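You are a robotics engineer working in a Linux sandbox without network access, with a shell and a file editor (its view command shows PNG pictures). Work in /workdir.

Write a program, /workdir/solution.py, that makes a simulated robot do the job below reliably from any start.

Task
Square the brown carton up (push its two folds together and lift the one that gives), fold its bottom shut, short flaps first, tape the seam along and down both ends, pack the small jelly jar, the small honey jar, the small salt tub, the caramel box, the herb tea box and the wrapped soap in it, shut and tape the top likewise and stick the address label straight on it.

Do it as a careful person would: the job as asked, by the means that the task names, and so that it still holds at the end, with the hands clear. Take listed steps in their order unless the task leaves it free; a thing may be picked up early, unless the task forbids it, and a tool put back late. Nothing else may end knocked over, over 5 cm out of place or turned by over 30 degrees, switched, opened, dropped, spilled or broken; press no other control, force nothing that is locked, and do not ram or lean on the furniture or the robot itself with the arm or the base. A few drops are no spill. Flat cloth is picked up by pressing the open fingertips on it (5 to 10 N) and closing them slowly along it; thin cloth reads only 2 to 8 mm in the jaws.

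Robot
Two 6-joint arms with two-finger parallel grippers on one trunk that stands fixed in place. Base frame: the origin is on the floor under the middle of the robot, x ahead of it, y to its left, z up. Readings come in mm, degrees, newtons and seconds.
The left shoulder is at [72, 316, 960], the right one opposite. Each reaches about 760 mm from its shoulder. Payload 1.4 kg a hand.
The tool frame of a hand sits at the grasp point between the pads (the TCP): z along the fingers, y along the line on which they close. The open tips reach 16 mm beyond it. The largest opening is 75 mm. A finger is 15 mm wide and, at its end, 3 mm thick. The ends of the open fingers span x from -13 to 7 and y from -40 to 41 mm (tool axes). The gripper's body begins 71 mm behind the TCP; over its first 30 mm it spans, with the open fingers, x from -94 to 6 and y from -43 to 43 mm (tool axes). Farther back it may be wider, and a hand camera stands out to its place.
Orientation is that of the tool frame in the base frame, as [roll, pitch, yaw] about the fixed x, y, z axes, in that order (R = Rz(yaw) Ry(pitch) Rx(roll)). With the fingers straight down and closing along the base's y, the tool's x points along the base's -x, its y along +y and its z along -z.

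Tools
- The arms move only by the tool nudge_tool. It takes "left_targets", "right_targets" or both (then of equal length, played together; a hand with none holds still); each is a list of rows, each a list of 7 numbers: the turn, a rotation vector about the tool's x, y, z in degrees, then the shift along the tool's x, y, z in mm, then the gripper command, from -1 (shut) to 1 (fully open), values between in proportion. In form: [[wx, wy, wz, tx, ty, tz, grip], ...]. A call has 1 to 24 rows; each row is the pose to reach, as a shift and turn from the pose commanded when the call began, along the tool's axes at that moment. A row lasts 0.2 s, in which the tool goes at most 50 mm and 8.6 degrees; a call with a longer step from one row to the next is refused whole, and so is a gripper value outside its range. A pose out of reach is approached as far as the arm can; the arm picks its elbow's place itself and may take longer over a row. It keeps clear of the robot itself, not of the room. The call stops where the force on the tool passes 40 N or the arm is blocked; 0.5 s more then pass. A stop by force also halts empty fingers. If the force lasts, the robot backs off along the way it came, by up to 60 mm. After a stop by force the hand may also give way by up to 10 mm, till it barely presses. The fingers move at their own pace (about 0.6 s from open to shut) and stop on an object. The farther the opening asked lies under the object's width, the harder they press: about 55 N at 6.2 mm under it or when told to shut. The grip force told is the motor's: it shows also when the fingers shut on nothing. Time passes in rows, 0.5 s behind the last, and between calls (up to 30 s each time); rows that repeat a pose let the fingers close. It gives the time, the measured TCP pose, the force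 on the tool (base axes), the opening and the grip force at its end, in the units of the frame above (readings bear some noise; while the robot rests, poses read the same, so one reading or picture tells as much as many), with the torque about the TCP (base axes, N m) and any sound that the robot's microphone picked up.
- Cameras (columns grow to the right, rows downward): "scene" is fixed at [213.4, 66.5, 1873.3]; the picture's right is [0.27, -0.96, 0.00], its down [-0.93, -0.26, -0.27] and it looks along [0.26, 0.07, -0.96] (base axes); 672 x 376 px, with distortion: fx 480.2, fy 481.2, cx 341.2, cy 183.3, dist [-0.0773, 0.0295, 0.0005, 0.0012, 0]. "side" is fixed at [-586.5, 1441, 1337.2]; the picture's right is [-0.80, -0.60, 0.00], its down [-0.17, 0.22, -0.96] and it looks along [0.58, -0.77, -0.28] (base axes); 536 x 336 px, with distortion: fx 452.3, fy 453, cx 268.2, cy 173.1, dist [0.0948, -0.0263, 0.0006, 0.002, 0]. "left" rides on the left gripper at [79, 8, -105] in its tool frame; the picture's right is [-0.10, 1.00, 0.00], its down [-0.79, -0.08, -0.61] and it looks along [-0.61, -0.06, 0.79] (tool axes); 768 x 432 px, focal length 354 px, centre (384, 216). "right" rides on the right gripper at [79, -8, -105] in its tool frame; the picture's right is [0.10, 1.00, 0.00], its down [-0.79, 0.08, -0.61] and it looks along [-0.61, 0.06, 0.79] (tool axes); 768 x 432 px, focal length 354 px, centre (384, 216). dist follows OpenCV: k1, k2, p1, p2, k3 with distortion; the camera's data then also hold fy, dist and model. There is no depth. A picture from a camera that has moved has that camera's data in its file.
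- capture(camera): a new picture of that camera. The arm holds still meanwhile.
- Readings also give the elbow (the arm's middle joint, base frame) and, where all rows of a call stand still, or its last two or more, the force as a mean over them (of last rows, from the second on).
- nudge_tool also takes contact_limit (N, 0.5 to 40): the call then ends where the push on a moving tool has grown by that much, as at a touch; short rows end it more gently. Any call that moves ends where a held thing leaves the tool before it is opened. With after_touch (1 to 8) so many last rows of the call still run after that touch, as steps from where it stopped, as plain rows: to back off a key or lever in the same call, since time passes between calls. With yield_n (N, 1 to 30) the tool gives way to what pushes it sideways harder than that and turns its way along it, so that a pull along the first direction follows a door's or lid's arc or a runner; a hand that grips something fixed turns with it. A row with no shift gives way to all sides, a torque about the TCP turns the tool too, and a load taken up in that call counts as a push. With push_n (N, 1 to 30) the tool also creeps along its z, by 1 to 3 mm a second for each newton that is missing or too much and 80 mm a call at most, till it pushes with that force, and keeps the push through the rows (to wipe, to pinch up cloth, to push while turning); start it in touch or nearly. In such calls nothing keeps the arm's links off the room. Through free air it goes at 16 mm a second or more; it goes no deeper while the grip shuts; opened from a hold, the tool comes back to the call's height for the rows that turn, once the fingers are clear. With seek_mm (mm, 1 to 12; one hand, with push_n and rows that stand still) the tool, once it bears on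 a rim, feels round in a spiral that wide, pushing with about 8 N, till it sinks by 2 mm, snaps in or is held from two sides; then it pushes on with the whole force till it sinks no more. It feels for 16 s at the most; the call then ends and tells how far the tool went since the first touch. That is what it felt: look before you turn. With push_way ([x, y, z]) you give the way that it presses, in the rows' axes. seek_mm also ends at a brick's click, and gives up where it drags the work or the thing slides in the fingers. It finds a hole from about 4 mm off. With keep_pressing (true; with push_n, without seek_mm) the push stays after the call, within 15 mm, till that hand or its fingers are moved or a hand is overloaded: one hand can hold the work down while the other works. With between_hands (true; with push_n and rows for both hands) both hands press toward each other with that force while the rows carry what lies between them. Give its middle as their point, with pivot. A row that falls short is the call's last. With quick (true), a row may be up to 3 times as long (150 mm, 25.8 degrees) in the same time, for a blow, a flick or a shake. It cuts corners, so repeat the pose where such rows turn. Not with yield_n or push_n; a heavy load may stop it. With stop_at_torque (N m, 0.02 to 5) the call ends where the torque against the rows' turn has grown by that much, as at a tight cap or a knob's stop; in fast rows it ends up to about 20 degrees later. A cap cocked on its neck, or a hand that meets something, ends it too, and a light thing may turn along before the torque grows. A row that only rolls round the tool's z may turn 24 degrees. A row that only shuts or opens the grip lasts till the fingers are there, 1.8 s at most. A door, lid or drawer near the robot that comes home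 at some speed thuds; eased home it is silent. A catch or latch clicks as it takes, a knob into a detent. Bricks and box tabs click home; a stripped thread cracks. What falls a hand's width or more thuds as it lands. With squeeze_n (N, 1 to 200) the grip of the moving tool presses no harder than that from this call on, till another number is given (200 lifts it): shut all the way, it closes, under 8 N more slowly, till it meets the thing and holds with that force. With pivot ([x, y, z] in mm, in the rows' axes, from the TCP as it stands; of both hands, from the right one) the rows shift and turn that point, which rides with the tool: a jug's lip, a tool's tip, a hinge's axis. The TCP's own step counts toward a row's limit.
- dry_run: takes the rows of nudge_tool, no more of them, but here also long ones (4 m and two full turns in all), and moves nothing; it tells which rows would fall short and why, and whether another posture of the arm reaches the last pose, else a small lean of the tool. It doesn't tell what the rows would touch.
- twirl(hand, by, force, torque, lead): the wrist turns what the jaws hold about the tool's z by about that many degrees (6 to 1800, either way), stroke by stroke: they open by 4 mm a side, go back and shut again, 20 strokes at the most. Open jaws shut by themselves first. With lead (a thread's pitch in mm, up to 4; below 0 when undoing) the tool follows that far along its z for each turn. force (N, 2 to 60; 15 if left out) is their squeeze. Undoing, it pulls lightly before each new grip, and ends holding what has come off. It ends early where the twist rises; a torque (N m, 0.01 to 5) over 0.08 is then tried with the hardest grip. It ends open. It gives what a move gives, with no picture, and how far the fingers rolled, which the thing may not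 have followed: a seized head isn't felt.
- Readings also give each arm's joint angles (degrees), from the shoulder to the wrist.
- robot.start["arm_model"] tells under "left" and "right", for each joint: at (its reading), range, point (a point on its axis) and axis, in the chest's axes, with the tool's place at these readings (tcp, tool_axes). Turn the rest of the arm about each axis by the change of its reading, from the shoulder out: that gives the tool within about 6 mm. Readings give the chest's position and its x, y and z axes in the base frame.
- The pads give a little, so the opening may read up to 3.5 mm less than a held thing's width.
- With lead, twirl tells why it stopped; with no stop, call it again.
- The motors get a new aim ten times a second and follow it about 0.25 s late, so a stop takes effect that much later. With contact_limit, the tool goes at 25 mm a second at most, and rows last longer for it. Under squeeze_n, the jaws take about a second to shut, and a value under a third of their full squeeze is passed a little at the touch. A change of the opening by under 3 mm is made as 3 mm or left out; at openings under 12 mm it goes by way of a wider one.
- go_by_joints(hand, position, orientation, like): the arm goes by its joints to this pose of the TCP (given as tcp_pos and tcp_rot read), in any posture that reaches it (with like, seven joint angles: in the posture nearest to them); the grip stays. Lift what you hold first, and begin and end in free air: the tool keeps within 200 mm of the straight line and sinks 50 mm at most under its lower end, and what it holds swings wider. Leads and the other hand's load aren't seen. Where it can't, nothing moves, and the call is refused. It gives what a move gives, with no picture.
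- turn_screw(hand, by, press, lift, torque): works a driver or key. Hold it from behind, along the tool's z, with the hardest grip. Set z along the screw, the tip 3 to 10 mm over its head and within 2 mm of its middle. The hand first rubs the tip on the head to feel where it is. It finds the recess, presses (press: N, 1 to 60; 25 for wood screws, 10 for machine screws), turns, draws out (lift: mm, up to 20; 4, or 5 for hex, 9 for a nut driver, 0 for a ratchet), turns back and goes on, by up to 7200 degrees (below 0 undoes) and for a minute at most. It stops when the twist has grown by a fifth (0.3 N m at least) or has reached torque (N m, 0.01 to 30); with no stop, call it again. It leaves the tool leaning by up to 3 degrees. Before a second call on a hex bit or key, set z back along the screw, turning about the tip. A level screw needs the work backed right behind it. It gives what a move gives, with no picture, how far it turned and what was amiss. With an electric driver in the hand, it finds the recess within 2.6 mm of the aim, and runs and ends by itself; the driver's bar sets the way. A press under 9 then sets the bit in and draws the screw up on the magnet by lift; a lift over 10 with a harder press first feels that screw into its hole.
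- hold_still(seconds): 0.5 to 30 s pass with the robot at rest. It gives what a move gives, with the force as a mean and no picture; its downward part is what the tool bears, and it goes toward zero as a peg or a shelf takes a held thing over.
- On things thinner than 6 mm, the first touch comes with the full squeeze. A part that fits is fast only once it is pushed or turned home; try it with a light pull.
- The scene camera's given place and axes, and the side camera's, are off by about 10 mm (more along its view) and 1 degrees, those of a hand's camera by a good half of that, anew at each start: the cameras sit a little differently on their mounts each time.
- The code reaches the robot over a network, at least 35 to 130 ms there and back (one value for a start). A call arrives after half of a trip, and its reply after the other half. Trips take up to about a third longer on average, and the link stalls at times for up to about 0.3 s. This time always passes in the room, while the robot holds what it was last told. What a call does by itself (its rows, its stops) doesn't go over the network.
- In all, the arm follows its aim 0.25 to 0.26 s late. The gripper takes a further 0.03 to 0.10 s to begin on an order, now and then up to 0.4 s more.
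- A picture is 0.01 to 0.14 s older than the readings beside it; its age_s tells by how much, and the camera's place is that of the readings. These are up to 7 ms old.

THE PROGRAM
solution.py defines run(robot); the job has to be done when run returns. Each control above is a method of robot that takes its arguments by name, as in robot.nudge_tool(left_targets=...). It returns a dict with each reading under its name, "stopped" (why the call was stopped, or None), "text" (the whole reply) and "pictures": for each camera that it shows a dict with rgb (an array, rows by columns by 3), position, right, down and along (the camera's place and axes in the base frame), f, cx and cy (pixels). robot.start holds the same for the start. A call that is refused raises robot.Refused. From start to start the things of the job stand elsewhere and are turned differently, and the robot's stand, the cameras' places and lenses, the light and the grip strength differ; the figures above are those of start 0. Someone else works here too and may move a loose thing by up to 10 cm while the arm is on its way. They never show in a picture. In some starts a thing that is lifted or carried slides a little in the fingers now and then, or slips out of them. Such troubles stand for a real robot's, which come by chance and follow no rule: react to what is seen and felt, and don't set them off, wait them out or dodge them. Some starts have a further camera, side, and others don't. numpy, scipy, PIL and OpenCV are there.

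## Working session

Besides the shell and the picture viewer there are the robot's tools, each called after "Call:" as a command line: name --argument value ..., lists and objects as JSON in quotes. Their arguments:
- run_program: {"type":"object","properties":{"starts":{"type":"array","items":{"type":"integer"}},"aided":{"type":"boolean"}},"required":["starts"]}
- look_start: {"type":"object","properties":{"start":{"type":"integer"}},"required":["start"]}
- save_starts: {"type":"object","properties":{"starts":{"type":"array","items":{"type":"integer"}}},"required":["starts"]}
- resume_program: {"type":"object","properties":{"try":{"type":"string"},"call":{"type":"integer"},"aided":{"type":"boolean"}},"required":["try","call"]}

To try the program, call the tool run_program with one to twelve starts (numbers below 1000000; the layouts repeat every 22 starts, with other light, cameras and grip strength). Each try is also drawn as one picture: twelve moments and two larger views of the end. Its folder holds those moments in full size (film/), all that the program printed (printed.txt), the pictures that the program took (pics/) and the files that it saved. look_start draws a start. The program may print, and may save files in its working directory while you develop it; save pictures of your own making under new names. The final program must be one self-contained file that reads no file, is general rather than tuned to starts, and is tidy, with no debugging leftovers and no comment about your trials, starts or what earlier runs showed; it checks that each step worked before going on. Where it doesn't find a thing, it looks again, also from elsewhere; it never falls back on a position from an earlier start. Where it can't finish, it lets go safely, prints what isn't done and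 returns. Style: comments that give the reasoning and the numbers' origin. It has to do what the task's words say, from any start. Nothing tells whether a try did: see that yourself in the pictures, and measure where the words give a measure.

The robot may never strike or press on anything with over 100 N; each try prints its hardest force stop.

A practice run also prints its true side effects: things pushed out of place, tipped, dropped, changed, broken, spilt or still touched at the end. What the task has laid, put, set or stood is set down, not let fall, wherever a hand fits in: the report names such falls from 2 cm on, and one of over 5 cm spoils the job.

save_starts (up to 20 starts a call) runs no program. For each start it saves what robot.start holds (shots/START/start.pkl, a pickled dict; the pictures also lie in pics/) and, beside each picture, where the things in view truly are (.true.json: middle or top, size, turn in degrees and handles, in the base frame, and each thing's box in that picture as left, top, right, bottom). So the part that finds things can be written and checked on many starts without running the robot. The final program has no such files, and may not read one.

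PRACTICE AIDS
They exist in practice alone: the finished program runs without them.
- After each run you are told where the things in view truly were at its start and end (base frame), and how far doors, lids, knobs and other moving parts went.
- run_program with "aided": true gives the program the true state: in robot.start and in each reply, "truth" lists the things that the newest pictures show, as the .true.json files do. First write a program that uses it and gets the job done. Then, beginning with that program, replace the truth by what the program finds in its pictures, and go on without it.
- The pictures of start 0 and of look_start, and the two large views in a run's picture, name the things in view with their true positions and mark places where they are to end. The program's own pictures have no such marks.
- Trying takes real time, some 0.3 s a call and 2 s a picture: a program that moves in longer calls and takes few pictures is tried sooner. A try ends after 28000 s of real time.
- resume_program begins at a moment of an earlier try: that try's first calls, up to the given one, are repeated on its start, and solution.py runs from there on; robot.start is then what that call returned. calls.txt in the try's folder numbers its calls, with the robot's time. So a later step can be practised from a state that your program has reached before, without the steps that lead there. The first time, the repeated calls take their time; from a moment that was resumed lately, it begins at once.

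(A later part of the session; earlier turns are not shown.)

```bash
cd /workdir; cat src/g_open.py; cat dev/hooks.py
```

```text
# =====================================================================================
# Making room, squaring the carton up and standing it on its top flaps
# =====================================================================================
def fixtures(bot):
    return bot.obstacles(bot.carton, *bot.items)


def rim(half_length, half_width, z):
    u, w = np.linspace(-half_length, half_length, 9), np.linspace(-half_width, half_width, 7)
    return np.r_[grid(u, w[[0, -1]], [z]), grid(u[[0, -1]], w, [z])]


def flap_grip(carton, side=-1):
    """Where and how the left hand holds the near short flap, or the right hand the right long one.

    It leans along the flap, so that it can do so before and after a quarter turn, and holds so far
    toward one corner that the fingers' flared roots stay clear of the flap at the other.
    """
    flap, off, lean = (1, 43, 35) if side < 0 else (3, 15, 15)
    middle, _, axes = carton.panels(carton.x)[1][flap]
    run, reach, face = axes.T
    return middle + reach * 31 - run * off, frame(-reach * cosd(lean) - run * sind(lean), -side * face)


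def choose_places(bot):
    """Where the flat carton is squared, where it stands for its bottom and where for its top.

    Standing, the seam has to run at about -33 degrees: then the gun reaches both ends and the left hand still
    fits beside it. Each place is the one near the best for the arms that the fixtures and the table's edge leave.
    """
    L, R, blocks = bot.left, bot.right, fixtures(bot)

    def rate(arm, poses, gap):
        merit = bot.rate(arm, V(*[p for p, _ in poses])[:, None], V(*[A for _, A in poses])[:, None], gap, blocks,
                         other=((), ()))
        return merit + 2 * np.minimum(merit - 20, 0)

    def room(xs, points, enough):
        gaps = V(*[distance(local(x, points), blocks[1:]).min() for x in xs])
        return np.minimum(gaps, enough) + 10 * np.minimum(gaps - 12, 0)

    xs = grid(np.arange(420, 541, 15), np.arange(-125, 41, 15), (-114, -106, -98, -90, -82))
    merit = room(xs, np.r_[rim(185, 127, 10), rim(140, 90, 10)], 25) - 0.06 * norm((xs - V(470, -70, -94)) * V(1, 1, 3))
    merit -= np.maximum(0, bot.edge + 70 + 185 * abs(cosd(xs[:, 2])) - xs[:, 0])
    for arm, A, at, gap in ((L, tool(5, -35), (-205, 0, 25), 0), (R, tool(5), (205, 0, 25), 0),
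                            (R, tool(25, -10), (10, 0, 142), 0), (R, tool(22, 35), (-70, 0, 125), 75)):
        merit += rate(arm, [(local(x, at + rot(Z, 90) @ A @ -TIP), rot(Z, x[2] + 90) @ A) for x in xs], gap)
    merit += rate(L, [flap_grip(Carton((*local(x, -65 * X)[:2], x[2], 82, 0, 0, 0, 0), 'lying')) for x in xs], 20)
    bot.flat_place, bot.places = xs[merit.argmax()], {}
    xs = grid(np.arange(420, 541, 10), np.arange(-70, 61, 10), (-29, -33, -37, -41))
    for state, x0 in (('on flaps', 455), ('upright', 455)):
        cartons = [Carton((*x, 90, 0, 0, 0, 0), state) for x in xs]
        merit = room(xs, rim(130, 82, 40), 45) - 0.08 * norm((xs - V(x0, -15, -33)) * V(1, 1, 6))
        merit += rate(L, [flap_grip(c) for c in cartons], 20) - 0.6 * np.maximum(0, bot.edge + 115 - xs[:, 0])
        for along, angle in ((END, 96), (-END, 38)):
            merit += rate(R, [gun_hand(c, along, DOWN, angle) for c in cartons], 24)
        bot.places[state] = xs[merit.argmax()]


def drag_way(bot):
    """Poses of the sheet from where it lies to its place, bent round what stands in the way."""
    t, blocks = np.linspace(0, 1, 9)[:, None], fixtures(bot)[1:]
    straight = bot.carton.x + (bot.flat_place - bot.carton.x) * t

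    def merit(bend):
        room = V(*[distance(local(x, rim(185, 127, 10)), blocks).min() for x in straight + 4 * t * (1 - t) * bend])
        return np.minimum(room, 15).sum() - 0.1 * norm(bend * V(1, 1, 3))

    return straight + 4 * t * (1 - t) * max(grid((-50, -25, 0, 25), (-40, 0, 40), (-10, 0, 10)), key=merit)


def work_zone(bot, way=()):
    """Where no goods may stand: the sheet's way, the hands at its folds, and the carton as it is swung round."""
    zone = [block(local(x, 0 * X), (190, 132, 99), rot(Z, x[2])) for x in way]
    zone.append(block(local(bot.flat_place, (-35, 0, 0)), (265, 135, 99), rot(Z, bot.flat_place[2])))
    zone.append(block(local(bot.flat_place, (-185, -200, 0)), (55, 100, 99), rot(Z, bot.flat_place[2])))
    return zone + [block(local(x, 0 * X), (125, 125, 99), rot(Z, turn)) for x in bot.places.values() for turn in (0, 30, 60)]


def make_room(bot):
    zone = work_zone(bot, drag_way(bot))
    for _ in range(12):
        items = [item for item in bot.items if distance(item.p, zone) < 30]
        if not items:
            return
        set_aside(bot, easiest(bot, items), zone)


def drag(bot):
    """Slides the sheet to its place under two fingertips. They press with 5 N, which takes 1.6 N to drag."""
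    sheet, spots = bot.carton, V((-85, -25, 12), (85, -25, 13))
    for _ in range(4):
        watch(bot, *bot.arms)
        follow(bot, sheet, None, *bot.arms)
        if norm((sheet.x - bot.flat_place) * V(1, 1, 3)) < 25:
            return
        make_room(bot)
        paths = V(*[local(x, spots) for x in drag_way(bot)]).swapaxes(0, 1)
        for arm, path in zip(bot.arms, paths):
            Rs = V(*[tool(ahead, 12 * arm.side, yaw=yaw * arm.side) for ahead in range(0, 50, 10) for yaw in (0, 20)])
            merit = bot.rate(arm, path[None] - (Rs @ TIP)[:, None], Rs[:, None], 0, fixtures(bot)) - 10 * Rs[:, 0, 2]
            bot.go(arm, path[0] + Z * 50, Rs[merit.argmax()], -1, point=TIP)
        if follow(bot, sheet, None, *bot.arms) > 25:
            continue
        bot.move_both(*[(path[0] + Z * 5,) for path in paths], point=TIP, step=20)
        plans = {}
        for arm, path in zip(bot.arms, paths):
            pulls = [(b, None, None, 1.6 * (b - a) / max(norm(b - a), 2) - 5 * Z) for a, b in zip(path, path[1:])]
            plans[arm] = arm.plan([(path[0], None, None, -5 * Z)] + pulls + [(None, None, None, -5 * Z)], TIP, rows=2)
        bot.play(plans)
        bot.move_both(*[(path[-1] + Z * 70, None, None, 0 * X) for path in paths], point=TIP, rows=4)
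    raise Failed('the flat carton could not be slid into reach')


CAP = V(-3, -10, 2)  # where a corner of the carton sits between the open fingers


def open_tube(bot):
    """Pushes the folds together and lifts the right one, which gives, up and over to the hinges' limit.

    The folds are round and only give when the left finger bears low on its fold and the right one high.
    The left finger is the stop; the right one pushes along the diagonal, ever less as the tube opens.
    """
    L, R, sheet = bot.left, bot.right, bot.carton
    for _ in range(3):
        a, yaw = toward(sheet.x[2]), sheet.x[2] + 90
        stop = sheet.p - a * 185
        bot.go(L, stop - a * 22 + Z * 50, tool(5, -35, yaw=yaw), -1, point=TIP)
        bot.go(R, stop + a * 392 + Z * 50, tool(5, yaw=yaw), -1, point=TIP)
        if follow(bot, sheet, None, L, R) < 8:
            break
    a = toward(sheet.x[2])
    stop = sheet.p - a * 185

    def corner(angle):
        return stop + a * (LONG + SHORT * cosd(angle)) + Z * (CARD + SHORT * sind(angle))

    def push(angle, force, offset, left_axes=None, right_axes=None, point=TIP):
        diagonal = unit(stop - corner(angle)) * force
        bot.play({L: L.plan([(None, left_axes, None, -diagonal * LEVEL - Z)], TIP, rows=4),
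                  R: R.plan([(corner(angle) + offset, right_axes, None, diagonal)], point, rows=4)})

    bot.move_both((stop - a * 15 + Z * 5,), (stop + a * 385 + Z * 2,), point=TIP, rows=3)
    bot.move_both((stop - a * 3 + Z * 5, None, None, 3 * a - 2 * Z),
                  (stop + a * 373 + Z * 2, None, None, -3 * a - Z), point=TIP, rows=3)
    bot.move_both((None, None, None, 12 * a - 3 * Z), (None, None, None, -12 * a - Z), point=TIP, rows=3)
    bot.move(R, stop + a * 373 + Z * 25, force=-12 * a, point=TIP, rows=3)
    for force in (17, 21, 25):
        bot.move_both((None, None, None, force * a - 3 * Z), (None, None, None, -force * a), point=TIP, rows=2)
    for angle, force in ((13, 18), (22, 14), (32, 12), (45, 9), (60, 7), (75, 5), (90, 4), (100, 3)):
        push(angle, force, 4 * a - 10 * Z, tool(5, -max(35, angle - 62), yaw=yaw), tool(5 + angle / 5, -angle / 10, yaw=yaw))
        st(bot)
    # The card springs back to about 50 degrees. From there the open fingers cap the corner and press it right over.
    bot.play({R: R.plan([(corner(angle) + 4 * a - 10 * Z, None, None, 0 * X) for angle in (85, 70, 55, 40)]
                        + [(corner(40) + 30 * a + 40 * Z,)], TIP, step=15)})
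    st(bot)
    bot.move(R, corner(48) + 30 * a + 40 * Z, tool(15, 35, yaw=yaw), 1, point=CAP)
    bot.move(R, corner(48) + 4 * a + 4 * Z, point=CAP, step=15)
    for angle, force in ((60, 5), (75, 4), (90, 3)):
        push(angle, force, 4 * a + 4 * Z, point=CAP)
    bot.play({L: L.plan([(None, None, None, a - Z)], TIP, rows=4),
              R: R.plan([(corner(105) + 4 * a + 4 * Z, None, None, -a - 7 * Z)], CAP, rows=4)})
    clear = stop - a * 90 + Z * 130
    bot.move(L, clear, L.reaching(tool(5, -30, yaw=yaw), clear, point=TIP), force=0 * X, point=TIP)
    bot.play({R: R.plan([(corner(angle) + 4 * a + 4 * Z, tool(22, 35, yaw=yaw), None, -8 * Z) for angle in (120, 135)],
                        CAP, step=10)})
    st(bot)
    bot.call('hold_still', seconds=15)  # the creases take a set with time
    bot.play({R: R.plan([(corner(angle) + 4 * a + 4 * Z, None, None, 0 * X) for angle in (120, 105, 90)]
                        + [(corner(85) + 50 * a + 60 * Z,)], CAP, step=10)})
    tube = Carton((*(stop + a * (LONG / 2 + 12))[:2], sheet.x[2], 80, 0, 0, 0, 0), 'lying')
    bot.things[0] = bot.carton = tube
    watch(bot, L, R)
    follow(bot, tube, None, L, R)


def seize_flap(bot, arm):
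    carton = bot.carton

    def above():
        grip, R = flap_grip(carton, arm.side)
        up = carton.placed(carton.x)[3]
        return {arm: (grip + up * 55 + Z * 130 * (1 - up[2]), rot(R[:, 1], 15) @ R if up[2] < 1 else R)}

    for _ in range(3):
        hover(bot, carton, above, 0.2, also=[bot.other(arm)])
        (grip, R), w = flap_grip(carton, arm.side), carton.placed(carton.x)[3]
        bot.move(arm, grip + w * 42 + Z * 12 * (1 - w[2]), rot(R[:, 1], 8 * (1 - w[2]) + 1e-6) @ R)
        bot.move(arm, grip, R, step=12)
        bot.play({arm: arm.plan([(None, None, -1)])}, squeeze_n=200)
        if 1 < arm.gap < 8:
            return
        let_go(bot, arm)
    raise Failed('the flap was missed')


def let_go(bot, arm):
    """Opens the fingers on a flap and draws them off it."""
    bot.move(arm, grip=0, force=0 * X)
    bot.move(arm, arm.aim[0] + bot.carton.placed(bot.carton.x)[3] * 50, step=25)


def stand(bot, arm, place, state):
    """The hand takes a flap and swings the carton to this place, with the flaps at work on top."""
    carton = bot.carton
    seize_flap(bot, arm)
    (grip, R), middle = flap_grip(carton, arm.side), carton.placed(carton.x)[0]
    arm.load = 1.2, R.T @ (middle - grip)
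    goal = Carton(np.r_[place, carton.x[3:]], state)
    turn, ways = rotvec(flap_grip(goal, arm.side)[1] @ R.T), []
    end, bulk = goal.placed(goal.x)[0], np.concatenate(carton.parts(carton.x)) - middle
    for t in np.linspace(0, 1, 6):
        T = rv(turn * t)
        p = (middle + (end - middle) * t) * LEVEL + Z * (TABLE + 25 - 15 * t - (bulk @ T[2]).min())
        ways.append((p + T @ (grip - middle), T @ R))
    bot.play({arm: arm.plan(ways, step=25, turn=5)})
    arm.load = None
    bot.move(arm, end + T @ (grip - middle) - Z * 3, step=8)
    bot.move(arm, *arm.pose())  # wherever it has come down, the hand neither carries nor presses it
    bot.things[0] = bot.carton = goal
# ---------------- dev hooks (never in the final file) ----------------
import pickle,glob,sys,time,os,json,traceback
np.set_printoptions(precision=1,suppress=True,linewidth=200)
_log=open('log.txt','w',buffering=1) if os.path.basename(os.getcwd())[:3].isdigit() else sys.stdout
def LOG(*a): print(*a,file=_log)
DEV={'n':0,'truth':{},'tn':{},'pics':[]}
_call=Bot.call
def _c(self,name,**kw):
    r=_call(self,name,**kw); DEV['n']+=1
    if name=='capture':
        for t in r.get('truth',[]): DEV['truth'][t['name']]=t; DEV['tn'][t['name']]=DEV['n']
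        DEV['pics'].append(dict(n=DEV['n'],cam=kw['camera'],pic={k:v for k,v in r['pictures'][kw['camera']].items() if k!='rgb'},r=dict({k:v for k,v in self.reading.items() if k not in('pictures','text','arm_model')},truth=r.get('truth',[])),
            arms={a.name:{k:(np.copy(getattr(a,k)) if k in('lag','error') else getattr(a,k)) for k in('lag','error','load','push','held')} for a in self.arms},scene_error=self.scene_error.copy(),stage=DEV.get('stage'),things=[(type(t).__name__,t.name,getattr(t,'state',None),None if t.x is None else np.copy(t.x)) for t in self.things]))
    if name=='go_by_joints': a=getattr(self,kw['hand']); LOG('      anchored',((a.joints()-a.goal)/STICTION).round(1),round(r['clock']))
    ex=[l for l in r['text'].split('\n') if any(w in l for w in('heard','leant','out of reach','slip','left the'))]
    if r.get('stopped') or ex and (DEV.get('rolllog') or not ex[0].endswith('heard: rip')): LOG('   !',DEV['n'],r.get('stopped') or '',' '.join(ex).replace('out of reach, approached as far as the arm can','')[:150])
    return r
Bot.call=_c
def _who():
    f=sys._getframe(2); o=[]
    while f and len(o)<2:
        if f.f_code.co_name not in('move','move_both','creep','play','_p','<listcomp>','<dictcomp>','<lambda>'): o.append(f'{f.f_code.co_name}')
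        f=f.f_back
    return '<'.join(o)
_play=Bot.play
QUIET=('guide','swing','pinch')
def _p(self,plans,**kw):
    clear={a:self.clearance(a,np.array([r[0] for r in pl]),(pl[-1][1]+1)*37.5,self.room+[b for t in self.things if t.x is not None and t.name in('instruction board','label') for b in t.blocks()],True).min() for a,pl in plans.items()}
    ok=_play(self,plans,**kw)
    if _who().startswith('go<'):
        for a in plans:
            d=(a.joints()-a.goal)/STICTION
            if abs(d).max()>2.5: LOG('      dq',d.round(1))
    if _who().split('<')[0] not in QUIET: LOG(f"#{DEV['n']} t{self.reading['clock']:.0f} {_who()}",*[f"| {a.name[0]} {a.at(TIP).round().astype(int)} e{(a.pose()[0]-a.aim[0]).round().astype(int)} f{a.felt(a.push[1] if a.push is not None else TIP).round(1)} g{a.gap:.0f}"+(f' CLEAR{clear[a]:.0f}' if clear[a]<5 else '') for a in plans])
    elif DEV.get('rolllog',0):
        R=self.right; M=rot(Z,self.carton.x[2]); LOG('   r',DEV['n'],roller(self).round(),'e',((R.at(ROLLER_IN_HAND)-R.aim[0]-R.aim[1]@ROLLER_IN_HAND)@M).round(),'p',(R.pushing@M).round(),'L',((self.left.at(TIP)-self.carton.top)@M).round())
    return ok
Bot.play=_p
NAMES={'herb tea box':'herb tea box','jelly jar':'small jelly jar','salt tub':'small salt tub','caramel box':'caramel box','honey jar':'small honey jar','soap':'wrapped soap','label':'address label','tape gun':'red tape gun'}
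def err(t,T):
    u=T.get(NAMES.get(t.name))
    if t.name=='flat carton' and 'brown carton' in T: u=T['brown carton']; return t.x-np.r_[(V(*u['centre'])+toward(u['yaw'])*75)[:2],u['yaw']]
    if u is None or t.x is None: return None
    if t.name=='tape gun': return np.r_[t.x[:2]-u['handles'][0][:2],wrap(t.x[2]-u['yaw'])]
    if t.name=='label': return np.r_[t.x[:2]-u['centre'][:2],wrap(t.x[2]-u['yaw']-90)]
    return np.r_[t.x[:2]-u['centre'][:2],0 if t.round else wrap(t.x[2]-u['yaw'],90 if 'tea' in t.name else 180)]
def ctruth(fresh=3):
    T={k:t for k,t in DEV['truth'].items() if DEV['tn'][k]>DEV['n']-fresh}; o=''
    for k in ('brown carton','brown carton inside'):
        if k in T: t=T[k]; o+=f" {k[6:7]}{k[13:15]} {[int(v) for v in t.get('centre',t.get('top'))]} yaw {t.get('yaw')} tilt {t.get('tilt')};"
    for k,t in sorted(T.items(),key=lambda kt:kt[0].split()[::-1]):
        if 'now' in t: o+=' '+''.join(w[0] for w in k.split()[2:4])+f"={t['now']:.0f}"
    return o
def st(bot,cam='scene'): bot.call('capture',camera=cam); LOG('      TRUE',ctruth(1))
def save(bot,name):
    robot,bot.robot,r=bot.robot,None,bot.reading; bot.reading=None
    pickle.dump((DEV['n'],r['clock'],r['left_tcp_pos'],r['right_tcp_pos'],DEV['truth']),open(f'ck_{name}.key','wb'))
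    arms=[{k:v for k,v in a.__dict__.items() if k!='bot'} for a in bot.arms]
    def flat(v):
        if isinstance(v,Thing): return ('THING',id(v),type(v).__name__,{k:(('FN',x.__name__) if callable(x) else x) for k,x in v.__dict__.items()})
        if isinstance(v,Arm): return ('ARM',v.name)
        return [flat(x) for x in v] if isinstance(v,list) else v
    pickle.dump((arms,{k:flat(v) for k,v in bot.__dict__.items() if k not in('left','right','arms','robot','reading')}),open(f'ck_{name}.pkl','wb'))
    bot.robot,bot.reading=robot,r; LOG(f'CKPT {name} call {DEV["n"]} t {r["clock"]:.0f}')
def load(bot,f):
    arms,rest_=pickle.load(open(f,'rb')); made={}
    for a,d in zip(bot.arms,arms): a.__dict__.update(d)
    def un(v):
        if isinstance(v,tuple) and len(v) and isinstance(v[0],str):
            if v[0]=='FN': return globals()[v[1]]
            if v[0]=='ARM': return getattr(bot,v[1])
            if v[0]=='THING':
                if v[1] not in made: t=made[v[1]]=object.__new__(globals()[v[2]]); t.__dict__.update({k:un(x) for k,x in v[3].items()})
                return made[v[1]]
        return [un(x) for x in v] if isinstance(v,list) else v
    bot.__dict__.update({k:un(v) for k,v in rest_.items()})
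    if not bot.greys: bot.greys={k:[V(95,90,86)] for k in('left','right','scene')}
def restore(bot):
    r=bot.reading
    if r['clock']<1: return None
    for f in sorted(sorted(glob.glob('/workdir/runs/*/ck_*.key'))[::-1],key=lambda f:round(abs(pickle.load(open(f,'rb'))[1]-r['clock']),1)):
        n,c,l,rr,T=pickle.load(open(f,'rb'))
        if abs(c-r['clock'])<1.5 and norm(V(*l)-r['left_tcp_pos'])<1 and norm(V(*rr)-r['right_tcp_pos'])<1:
            load(bot,f[:-3]+'pkl'); DEV['n']=n; DEV['truth']=T; DEV['tn']={k:-99 for k in T}; LOG('restored',f); return os.path.basename(f)[3:-4]
    raise Exception('no checkpoint')
def stages(robot,steps):
    bot=Bot(robot); at=restore(bot)
    try:
        for name,f in steps:
            if at and name!=at: continue
            at=None; DEV['stage']=name; save(bot,name); f(bot)
        save(bot,'end'); print('DONE',round(bot.reading['clock']))
    except Exception as e:
        LOG('FAILED',DEV['stage'],traceback.format_exc()[-900:] if not isinstance(e,Failed) else e); print('FAILED',DEV['stage'],repr(e)[:200])
    pickle.dump(DEV['pics'],open('pics.pkl','wb'))
def report(bot):
    for t in bot.things:
        e=err(t,DEV['truth']); LOG('   ',t.name,None if t.x is None else t.x.round(),'err',e,round(t.support,2),t.found)

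_follow=follow
def follow(bot,thing,*cams):
    t0=time.process_time(); d=_follow(bot,thing,*cams)
    LOG(f'    saw {thing.name} {thing.x.round()} moved {d:.0f} sup {thing.support:.2f}/{thing.found} sc {getattr(thing,'score',0):.2f} cpu {time.process_time()-t0:.1f} err',err(thing,DEV['truth']),ctruth(len(cams)) if isinstance(thing,Carton) else ''); return d
def s_survey(bot):
    survey(bot,look_round(bot)); report(bot); LOG('fence',bot.fence,'edge',bot.edge,bot.scene_error)
def gt(bot):
    bot.call('capture',camera='scene'); g=DEV['truth'].get('red tape gun'); c=bot.carton; _,a,n,_=c.placed(c.x); M=np.c_[a,n,Z]
    LOG('      roller',((bot.right.at(ROLLER_IN_HAND)-c.top)@M).round(),'f',(bot.right.felt(ROLLER_IN_HAND)@M).round(),'gun',groller(g,c,M) if DEV['tn'].get('red tape gun')==DEV['n'] else '',ctruth(1).split('cin')[-1][:62])

def groller(g,c,M):
    h=V(*g['handles'][0]); d=unit(V(*g['centre'])-h); w=unit(np.cross(d@M*V(1,0,1)@M.T,Z)); w=M[:,1]*1.0
    u=rot(w,11)@d; v=rot(w,-90)@u
    return 'true',((h+235*u-33*v-c.top)@M).round().tolist(),g['tilt']

def tt(bot,step):
    if not DEV.get('turnlog'): return
    L,R=bot.arms; m=local(bot.carton.x,V(step[0],0,step[1])); M=rot(Z,bot.carton.x[2])
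    bot.call('capture',camera='scene'); T=DEV['truth']; t=T.get('brown carton',{}); u=T.get('brown carton inside',{}); d=(V(*u['top'])-V(*t['centre']))@M
    LOG([int(v) for v in step],'L',((L.at(TIP)-m)@M).round(),'R',((R.at(PAD)-m)@M).round(),'wall',((V(*t['centre'])-m)@M).round() if DEV['tn']['brown carton']==DEV['n'] else '',round(np.degrees(np.arctan2(d[0],d[2]))) if DEV['tn']['brown carton inside']==DEV['n'] else '')
```

```bash
cd /workdir; cat src/b_arm.py
```

```text
# =====================================================================================
# Driving the arms. The joints are springs around their command, so a push is made by
# commanding the deflection that it needs, and is felt as the deflection that is left.
# =====================================================================================
STIFFNESS = V(80, 80, 80, 10, 10, 10)  # N m per radian
STICTION = V(.25, .6, .55, .42, .42, .42)  # degrees that a joint stops short of its command
PLAY = V(.1, .07, .03, .05, .06, .06)  # degrees that a link trails its motor

# An arm's error against its readings: joint offsets, flex (degrees per N m), the shift and
# the tilt of its foot, the shift and the turn of its camera. Usual values and their spread:
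OFFSET, FLEX, FOOT, TILT, CAM_SHIFT, CAM_TURN = (slice(0, 6), slice(6, 12), slice(12, 15), slice(15, 17),
                                                 slice(17, 20), slice(20, 23))
USUAL_ERROR = np.r_[0, -.5, .5, 0, 0, 0, [.08] * 3, [.65] * 3, 0, 0, 1, 0, -.8, [0] * 6]
ERROR_SPREAD = np.r_[.8, 1, 1, 2.3, 2, 2, [.04] * 3, [.3] * 3, 3, 3, 2, .3, .3, [5] * 3, [.5] * 3]


def opening(mm):
    """The gripper command for this gap."""
    return mm / 37.5 - 1


class Arm:
    def __init__(self, bot, name):
        self.bot, self.name, self.side = bot, name, -1 if name == 'left' else 1
        self.usual, self.spread = USUAL_ERROR.copy(), ERROR_SPREAD.copy()
        self.error = self.usual.copy()
        # The readings are true to some mm with the hand upright over the middle of its work.
        self.home_q = inverse(self.side, V(450, -200 * self.side, 780), tool())[0]
        self.home_torque = own_weight(self.side, self.home_q)
        self.load = None  # the weight in hand (N) and its middle in tool axes
        self.held = None  # balls that cover the thing in hand
        self.grip, self.push, self.lag = 1.0, None, np.zeros(6)
        self.recalibrate()
        self.resync()

    @property
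    def gap(self):
        return self.bot.reading[self.name + '_finger_gap']

    @property
    def pushing(self):
        return 0 * X if self.push is None else self.push[0]

    def joints(self):
        """The motors' angles, from the pose reading, which has the finer steps."""
        r = self.bot.reading
        R = Rotation.from_euler('xyz', r[self.name + '_tcp_rot'], degrees=True).as_matrix()
        return inverse(self.side, V(*r[self.name + '_tcp_pos']), R)[0]

    def foot(self, error):
        """The tilt and the shift that take the ideal arm to the real one."""
        T = rv(np.r_[error[TILT], 0])
        bent = self.home_q + error[OFFSET] + error[FLEX] * self.home_torque
        return T, forward(self.side, self.home_q)[0] + error[FOOT] - T @ forward(self.side, bent)[0]

    def recalibrate(self):
        self.tilt, self.shift = self.foot(self.error)
        self.bias = self.error[OFFSET] + self.error[FLEX] * self.home_torque

    def resync(self):
        """After a stop, the controller's command is where the arm stands, give or take the friction."""
        q = self.joints()
        self.push, self.trim, self.lag, self.adrift = None, 0 * X, np.zeros(6), True
        self.command, self.goal, self.aim = q + self.deflection(q, None), q, self.pose()

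    def burden(self, q, push):
        """Joint torques from the load in hand and from the push (force, point) being made."""
        torque = np.zeros(6)
        if self.load:
            torque -= lever(self.side, q, self.load[1]) @ Z * self.load[0]
        if push is not None:
            torque -= lever(self.side, q, push[1]) @ push[0]
        return torque

    def deflection(self, q, push):
        return -np.degrees(self.burden(q, push) / STIFFNESS)

    def torque(self, q, push=None):
        return own_weight(self.side, q) + self.burden(q, push)

    def real(self, q, push=None):
        """The true pose at these motor angles."""
        p, R, _ = forward(self.side, q + self.error[OFFSET] + self.error[FLEX] * self.torque(q, push))
        return self.tilt @ p + self.shift, self.tilt @ R

    def pose(self):
        return self.real(self.joints() - PLAY * self.lag / STICTION, self.push)

    def at(self, point):
        p, R = self.pose()
        return p + R @ point

    def reach(self, p, R):
        """Motor angles for true poses, without the change of flex, and their margin to the limits."""
        q, margin = inverse(self.side, (p - self.shift) @ self.tilt, self.tilt.T @ R)
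        q = q - self.bias
        return q, np.minimum(margin, np.minimum(q - Q_LO, Q_HI - q).min(-1))

    def motors(self, p, R, push=None):
        q, margin = self.reach(p, R)
        return q - self.error[FLEX] * (self.torque(q, push) - self.home_torque), margin

    def reaching(self, R, *places, point=0 * X):
        """These tool axes, leant outward as little as gives the joints 6 degrees to spare at all the places."""
        axis = np.cross(places[0] - base(self.side), Z)
        return max((rot(axis, lean) @ R for lean in range(0, 50, 3)),
                   key=lambda A: min(6, *(self.reach(p - A @ point, A)[1] for p in places)))

    def balls(self, q=None, gap=None):
        q = self.goal if q is None else q
        middles, radii = arm_balls(self.side, q + self.bias, (self.grip + 1) * 37.5 if gap is None else gap, self.held)
        return middles @ self.tilt.T + self.shift, radii

    def detours(self, q):
        """q itself, and postures near it with the hand drawn up, back or out."""
        p, R, _ = forward(self.side, q)
        out = unit((p - base(self.side)) * LEVEL)
        aside = np.cross(out, Z) * self.side
        found = [q]
        for d in (Z * 50, Z * 100, Z * 170, -R[:, 2] * 50, -R[:, 2] * 100, Z * 90 - out * 70, Z * 150 - out * 120,
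                  Z * 110 + aside * 110):
            x = q
            for _ in range(4):  # damped least squares, in which a degree counts as 1.2 mm
                axes, origins, p1, R1 = joint_axes(self.side, x)
                M = np.c_[np.radians(np.cross(axes, p1 - origins)), axes * 1.2]
                x = x + np.linalg.solve(M @ M.T + 0.5 * np.eye(6), M @ np.r_[p + d - p1, rotvec(R @ R1.T) * 1.2])
                x = np.clip(x, np.maximum(Q_LO + 6, V(-180, -180, 40, -180, -180, -180)), Q_HI - 6)
            found.append(x)
        return np.array(found)

    def felt(self, point=TIP):
        """The force that the hand exerts at this point of the tool."""
        q = self.joints()
        torque = np.radians(self.command - q - self.deflection(q, None)) * STIFFNESS
        trust = 1 / (np.radians(STICTION) * STIFFNESS)
        return np.linalg.lstsq(lever(self.side, q, point) * trust[:, None], torque * trust, rcond=None)[0]

    def steer(self, way, point=TIP, most=15, rows=1, rolling=False, slack=0):
        """Rows to a waypoint as a stiff arm would go: the push is put right by what it has lacked so far.

        When rolling, that is done only across the waypoint's own push. Friction leaves errors of some mm,
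        which are not worth a hard push where the arm is stiff: hence the slack, in mm per N.
        """
        to, R, grip, force = way
        force = self.pushing - self.trim if force is None else force
        across = np.eye(3) - rolling * np.outer(force, force) / (force @ force + 1e-6)
        M = lever(self.side, self.joints(), point)
        give = 1000 * M.T @ (M / STIFFNESS[:, None]) + slack * np.eye(3)
        error = across @ (self.aim[0] + self.aim[1] @ point - self.at(point))
        push = force + across @ (self.trim + np.linalg.solve(give, error))
        push = push * min(1, most / (norm(push) + 1e-6))
        return [(*row[:4], push - force) for row in self.plan([(to, R, grip, push)], point, rows=rows)]

    def plan(self, ways, point=0 * X, step=44, turn=7.8, rows=None, by_joints=False):
        """Rows along waypoints (where `point` of the tool goes, tool axes, grip, push there).

        What a waypoint leaves out, or gives as None, stays as it was.
        """
        (p0, R0), grip, push, out = self.aim, self.grip, self.push, []
        for way in ways:
            to, R, new_grip, force = (*way, None, None, None)[:4]
            R = R0 if R is None else R
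            start = p0 + R0 @ point
            to = start if to is None else to
            p, spin = to - R @ point, rotvec(R0.T @ R)
            grip = grip if new_grip is None else new_grip
            before = 0 * X if push is None else push[0]
            push = push if force is None else (force, point if point.any() else TIP)
            (qa, _), (qb, margin) = self.motors(p0, R0), self.motors(p, R)
            if margin < -8:
                raise Failed(f'the {self.name} hand cannot reach {to.round()}')
            count = rows or max(1, int(np.ceil(max(norm(to - start) / step, norm(p - p0) / step, norm(spin) / turn,
                                                   abs(qb - qa).max() / turn * by_joints))))
            for t in np.arange(1, count + 1) / count:
                now = None if push is None else (before + (push[0] - before) * t, push[1])
                Rt = R0 @ rv(spin * t)
                q = qa + (qb - qa) * t if by_joints else self.motors(start + (to - start) * t - Rt @ point, Rt, now)[0]
                out.append((q, grip, now, (p, R), 0 * X))
            p0, R0 = p, R
        return out


class Bot:
    def __init__(self, robot):
        self.robot, self.reading = robot, robot.start
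        self.left, self.right = self.arms = Arm(self, 'left'), Arm(self, 'right')
        self.scene_error, self.greys = np.zeros(6), {}
        self.heard = ''
        # The plate that carries both shoulders; the controller refuses to come near it.
        self.room = [block((42, 0, 872), (140, 430, 38))]
        self.things = []

    def other(self, arm):
        return self.right if arm is self.left else self.left

    def call(self, name, **arguments):
        reply = getattr(self.robot, name)(**arguments)
        if 'left_tcp_pos' in reply:
            self.reading = reply
        self.heard += ' '.join(line for line in reply['text'].split('\n') if 'heard' in line)
        return reply

    def look(self, arm=None):
        """A new picture from this hand, or from the scene camera."""
        name = arm.name if arm else 'scene'
        return View(self.call('capture', camera=name)['pictures'][name], self, arm)

    def play(self, plans, **options):
        """Plays the arms' rows together. Tells whether they ran to their end."""
        count = max(map(len, plans.values()))
        commands = {}
        for arm, plan in plans.items():
            commands[arm] = []
            for q, grip, push, aim, trim in plan + plan[-1:] * (count - len(plan)):
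                arm.lag = np.clip(arm.lag + q - arm.goal, -STICTION, STICTION)
                command = np.clip(q + arm.deflection(q, push) + arm.lag * (1 + PLAY / STICTION), Q_LO + 1.5, Q_HI - 1.5)
                command[2] = max(command[2], FORE_BEND + 16)
                commands[arm].append((command, grip))
                arm.goal, arm.grip, arm.push, arm.aim, arm.trim = q, grip, push, aim, trim
        rows, last = {arm: [] for arm in plans}, {arm: arm.command for arm in plans}
        for i in range(count):
            parts = 1  # a row may go 50 mm and 8.6 degrees
            for arm in plans:
                p, R, _ = forward(arm.side, np.array([last[arm], commands[arm][i][0]]))
                parts = max(parts, int(np.ceil(max(norm(p[1] - p[0]) / 46, norm(rotvec(R[0].T @ R[1])) / 8))))
            for arm in plans:
                q, grip = commands[arm][i]
                rows[arm] += [(last[arm] + (q - last[arm]) * j / parts, grip) for j in range(1, parts + 1)]
                last[arm] = q
        return all(self.send({arm: part[i:i + 24] for arm, part in rows.items()}, options)
                   for i in range(0, len(rows[arm]), 24))

    def send(self, rows, options):
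        """One call of rows (joint command, grip). Where it ends early, the arms take up from where they are."""
        targets, paths = {}, {}
        for arm, part in rows.items():
            paths[arm] = np.array([arm.command] + [q for q, _ in part])
            p, R, _ = forward(arm.side, paths[arm])
            targets[arm.name + '_targets'] = np.c_[rotvec(R[0].T @ R[1:]), (p[1:] - p[0]) @ R[0], [g for _, g in part]].tolist()
            arm.command = paths[arm][-1]
        reply = self.call('nudge_tool', **targets, **options)
        short = {arm: re.search(r'row (\d+).*?short by ([\d.]+) mm', str(text)) for arm in rows
                 for key, text in reply.items() if key.startswith(arm.name) and 'out of reach' in key}
        if not reply['stopped'] and not short:
            return True
        last = [int(match[1]) for match in short.values() if match and not reply['stopped']]
        for arm, path in paths.items():
            arm.resync()
            if last:  # the row that fell short was the last one, and its command stays
                before, after = path[min(last) - 1:min(last) + 1]
                step = norm(forward(arm.side, after)[0] - forward(arm.side, before)[0])
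                arm.command = after + (before - after) * min(1, float(short[arm][2]) / (step + 0.1) if short.get(arm) else 0)
        return False

    def anchor(self, arm):
        """Rows are relative, and a stop leaves their origin in doubt. A move by joints is absolute and settles it."""
        p, R, _ = forward(arm.side, arm.command)
        try:
            self.call('go_by_joints', hand=arm.name, position=p.tolist(), like=list(self.reading[arm.name + '_joint angles']),
                      orientation=Rotation.from_matrix(R).as_euler('xyz', degrees=True).tolist())
            arm.adrift = False
        except self.robot.Refused:
            pass

    def move(self, arm, to=None, R=None, grip=None, force=None, **how):
        return self.play({arm: arm.plan([(to, R, grip, force)], **how)})

    def move_both(self, left, right, **how):
        """Both hands go to their waypoints in step."""
        ways = dict(zip(self.arms, (left, right)))
        how.setdefault('rows', max(len(arm.plan([way], **how)) for arm, way in ways.items()))
        return self.play({arm: arm.plan([way], **how) for arm, way in ways.items()})

    def creep(self, arm, ways, point=TIP, answer=None, **how):
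        """Steers through waypoints, one call each. answer(push) gives the other arm's rows."""
        for way in ways:
            rows = arm.steer(way, point, **how)
            self.play({arm: rows, self.other(arm): answer(rows[-1][2][0])} if answer else {arm: rows})

    def obstacles(self, *spared):
        return self.room + [b for t in self.things if t not in spared and t.x is not None for b in t.blocks()]

    def clearance(self, arm, q, gap, blocks, touching=False, other=None):
        """How near the arm comes to anything at q[..., 6]. The finger ends may be meant to touch."""
        middles, radii = arm.balls(q, gap)
        d = middles[..., 2] - TABLE
        for box in blocks:
            d = np.minimum(d, block_distance(middles, box))
        if touching:
            d[..., FINGER_ENDS] = 99
        for middle, radius in zip(*(other or self.other(arm).balls())):
            d = np.minimum(d, norm(middles - middle) - radius - 10)
        return (d - radii).min(-1)

    def rate(self, arm, tcps, Rs, gap, blocks, room=20, touching=True, other=None, weight=1):
        """Merit of hand poses [choice, step]: their clearance up to `room` mm and their margin up to 15 degrees."""
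        q, margin = arm.reach(tcps, np.broadcast_to(Rs, tcps.shape + (3,)))
        merit = np.minimum(margin.min(-1), 15) - 100 * (margin.min(-1) < 2)
        within = merit > -50
        merit[within] += weight * np.minimum(self.clearance(arm, q[within], gap, blocks, touching, other).min(-1), room)
        return merit

    def route(self, arm, to, R, grip=None, point=0 * X, spared=()):
        """Rows to a pose, by way of the two detours that keep best clear of everything (30 mm if they can)."""
        grip = arm.grip if grip is None else grip
        gap, blocks = (max(grip, arm.grip) + 1) * 37.5, self.obstacles(*spared)
        goal, margin = arm.reach(to - R @ point, R)
        if margin < -5:
            raise Failed(f'the {arm.name} hand cannot reach {to.round()}')

        def cost(qa, qb, count):
            q = qa[..., None, :] + (qb - qa)[..., None, :] * np.linspace(0, 1, count)[:, None]
            p, Rs, _ = forward(arm.side, q)
            turn = np.arccos(np.clip(((Rs[..., 1:, :, :] * Rs[..., :-1, :, :]).sum((-1, -2)) - 1) / 2, -1, 1))
            rows = np.maximum(norm(np.diff(p, axis=-2)) / 44, np.degrees(turn) / 7.8).sum(-1)
            near = np.maximum(0, 30 - self.clearance(arm, q, gap, blocks))
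            return rows * (1 + (near ** 2 / 60 + 3 * np.maximum(0, near - 24)).mean(-1)) + 0.3 * (rows > 0.01)

        outs, ins = arm.detours(arm.reach(*arm.aim)[0]), arm.detours(goal)
        total = cost(outs[0], outs, 5)[:, None] + cost(outs[:, None], ins[None], 12) + cost(ins, goal, 5)
        i, j = np.unravel_index(total.argmin(), total.shape)
        ways = [arm.real(q) for q in [outs[i]] * bool(i) + [ins[j]] * bool(j)] + [(to - R @ point, R)]
        return arm.plan([(*way, grip, 0 * X) for way in ways], by_joints=True)

    def go(self, arm, to, R, grip=None, **how):
        """Goes to a pose in free air."""
        for _ in range(3):
            if self.play({arm: self.route(arm, to, R, grip, **how)}):
                if arm.adrift:
                    self.anchor(arm)
                return
        raise Failed(f'the {arm.name} arm was stopped on its way')
```

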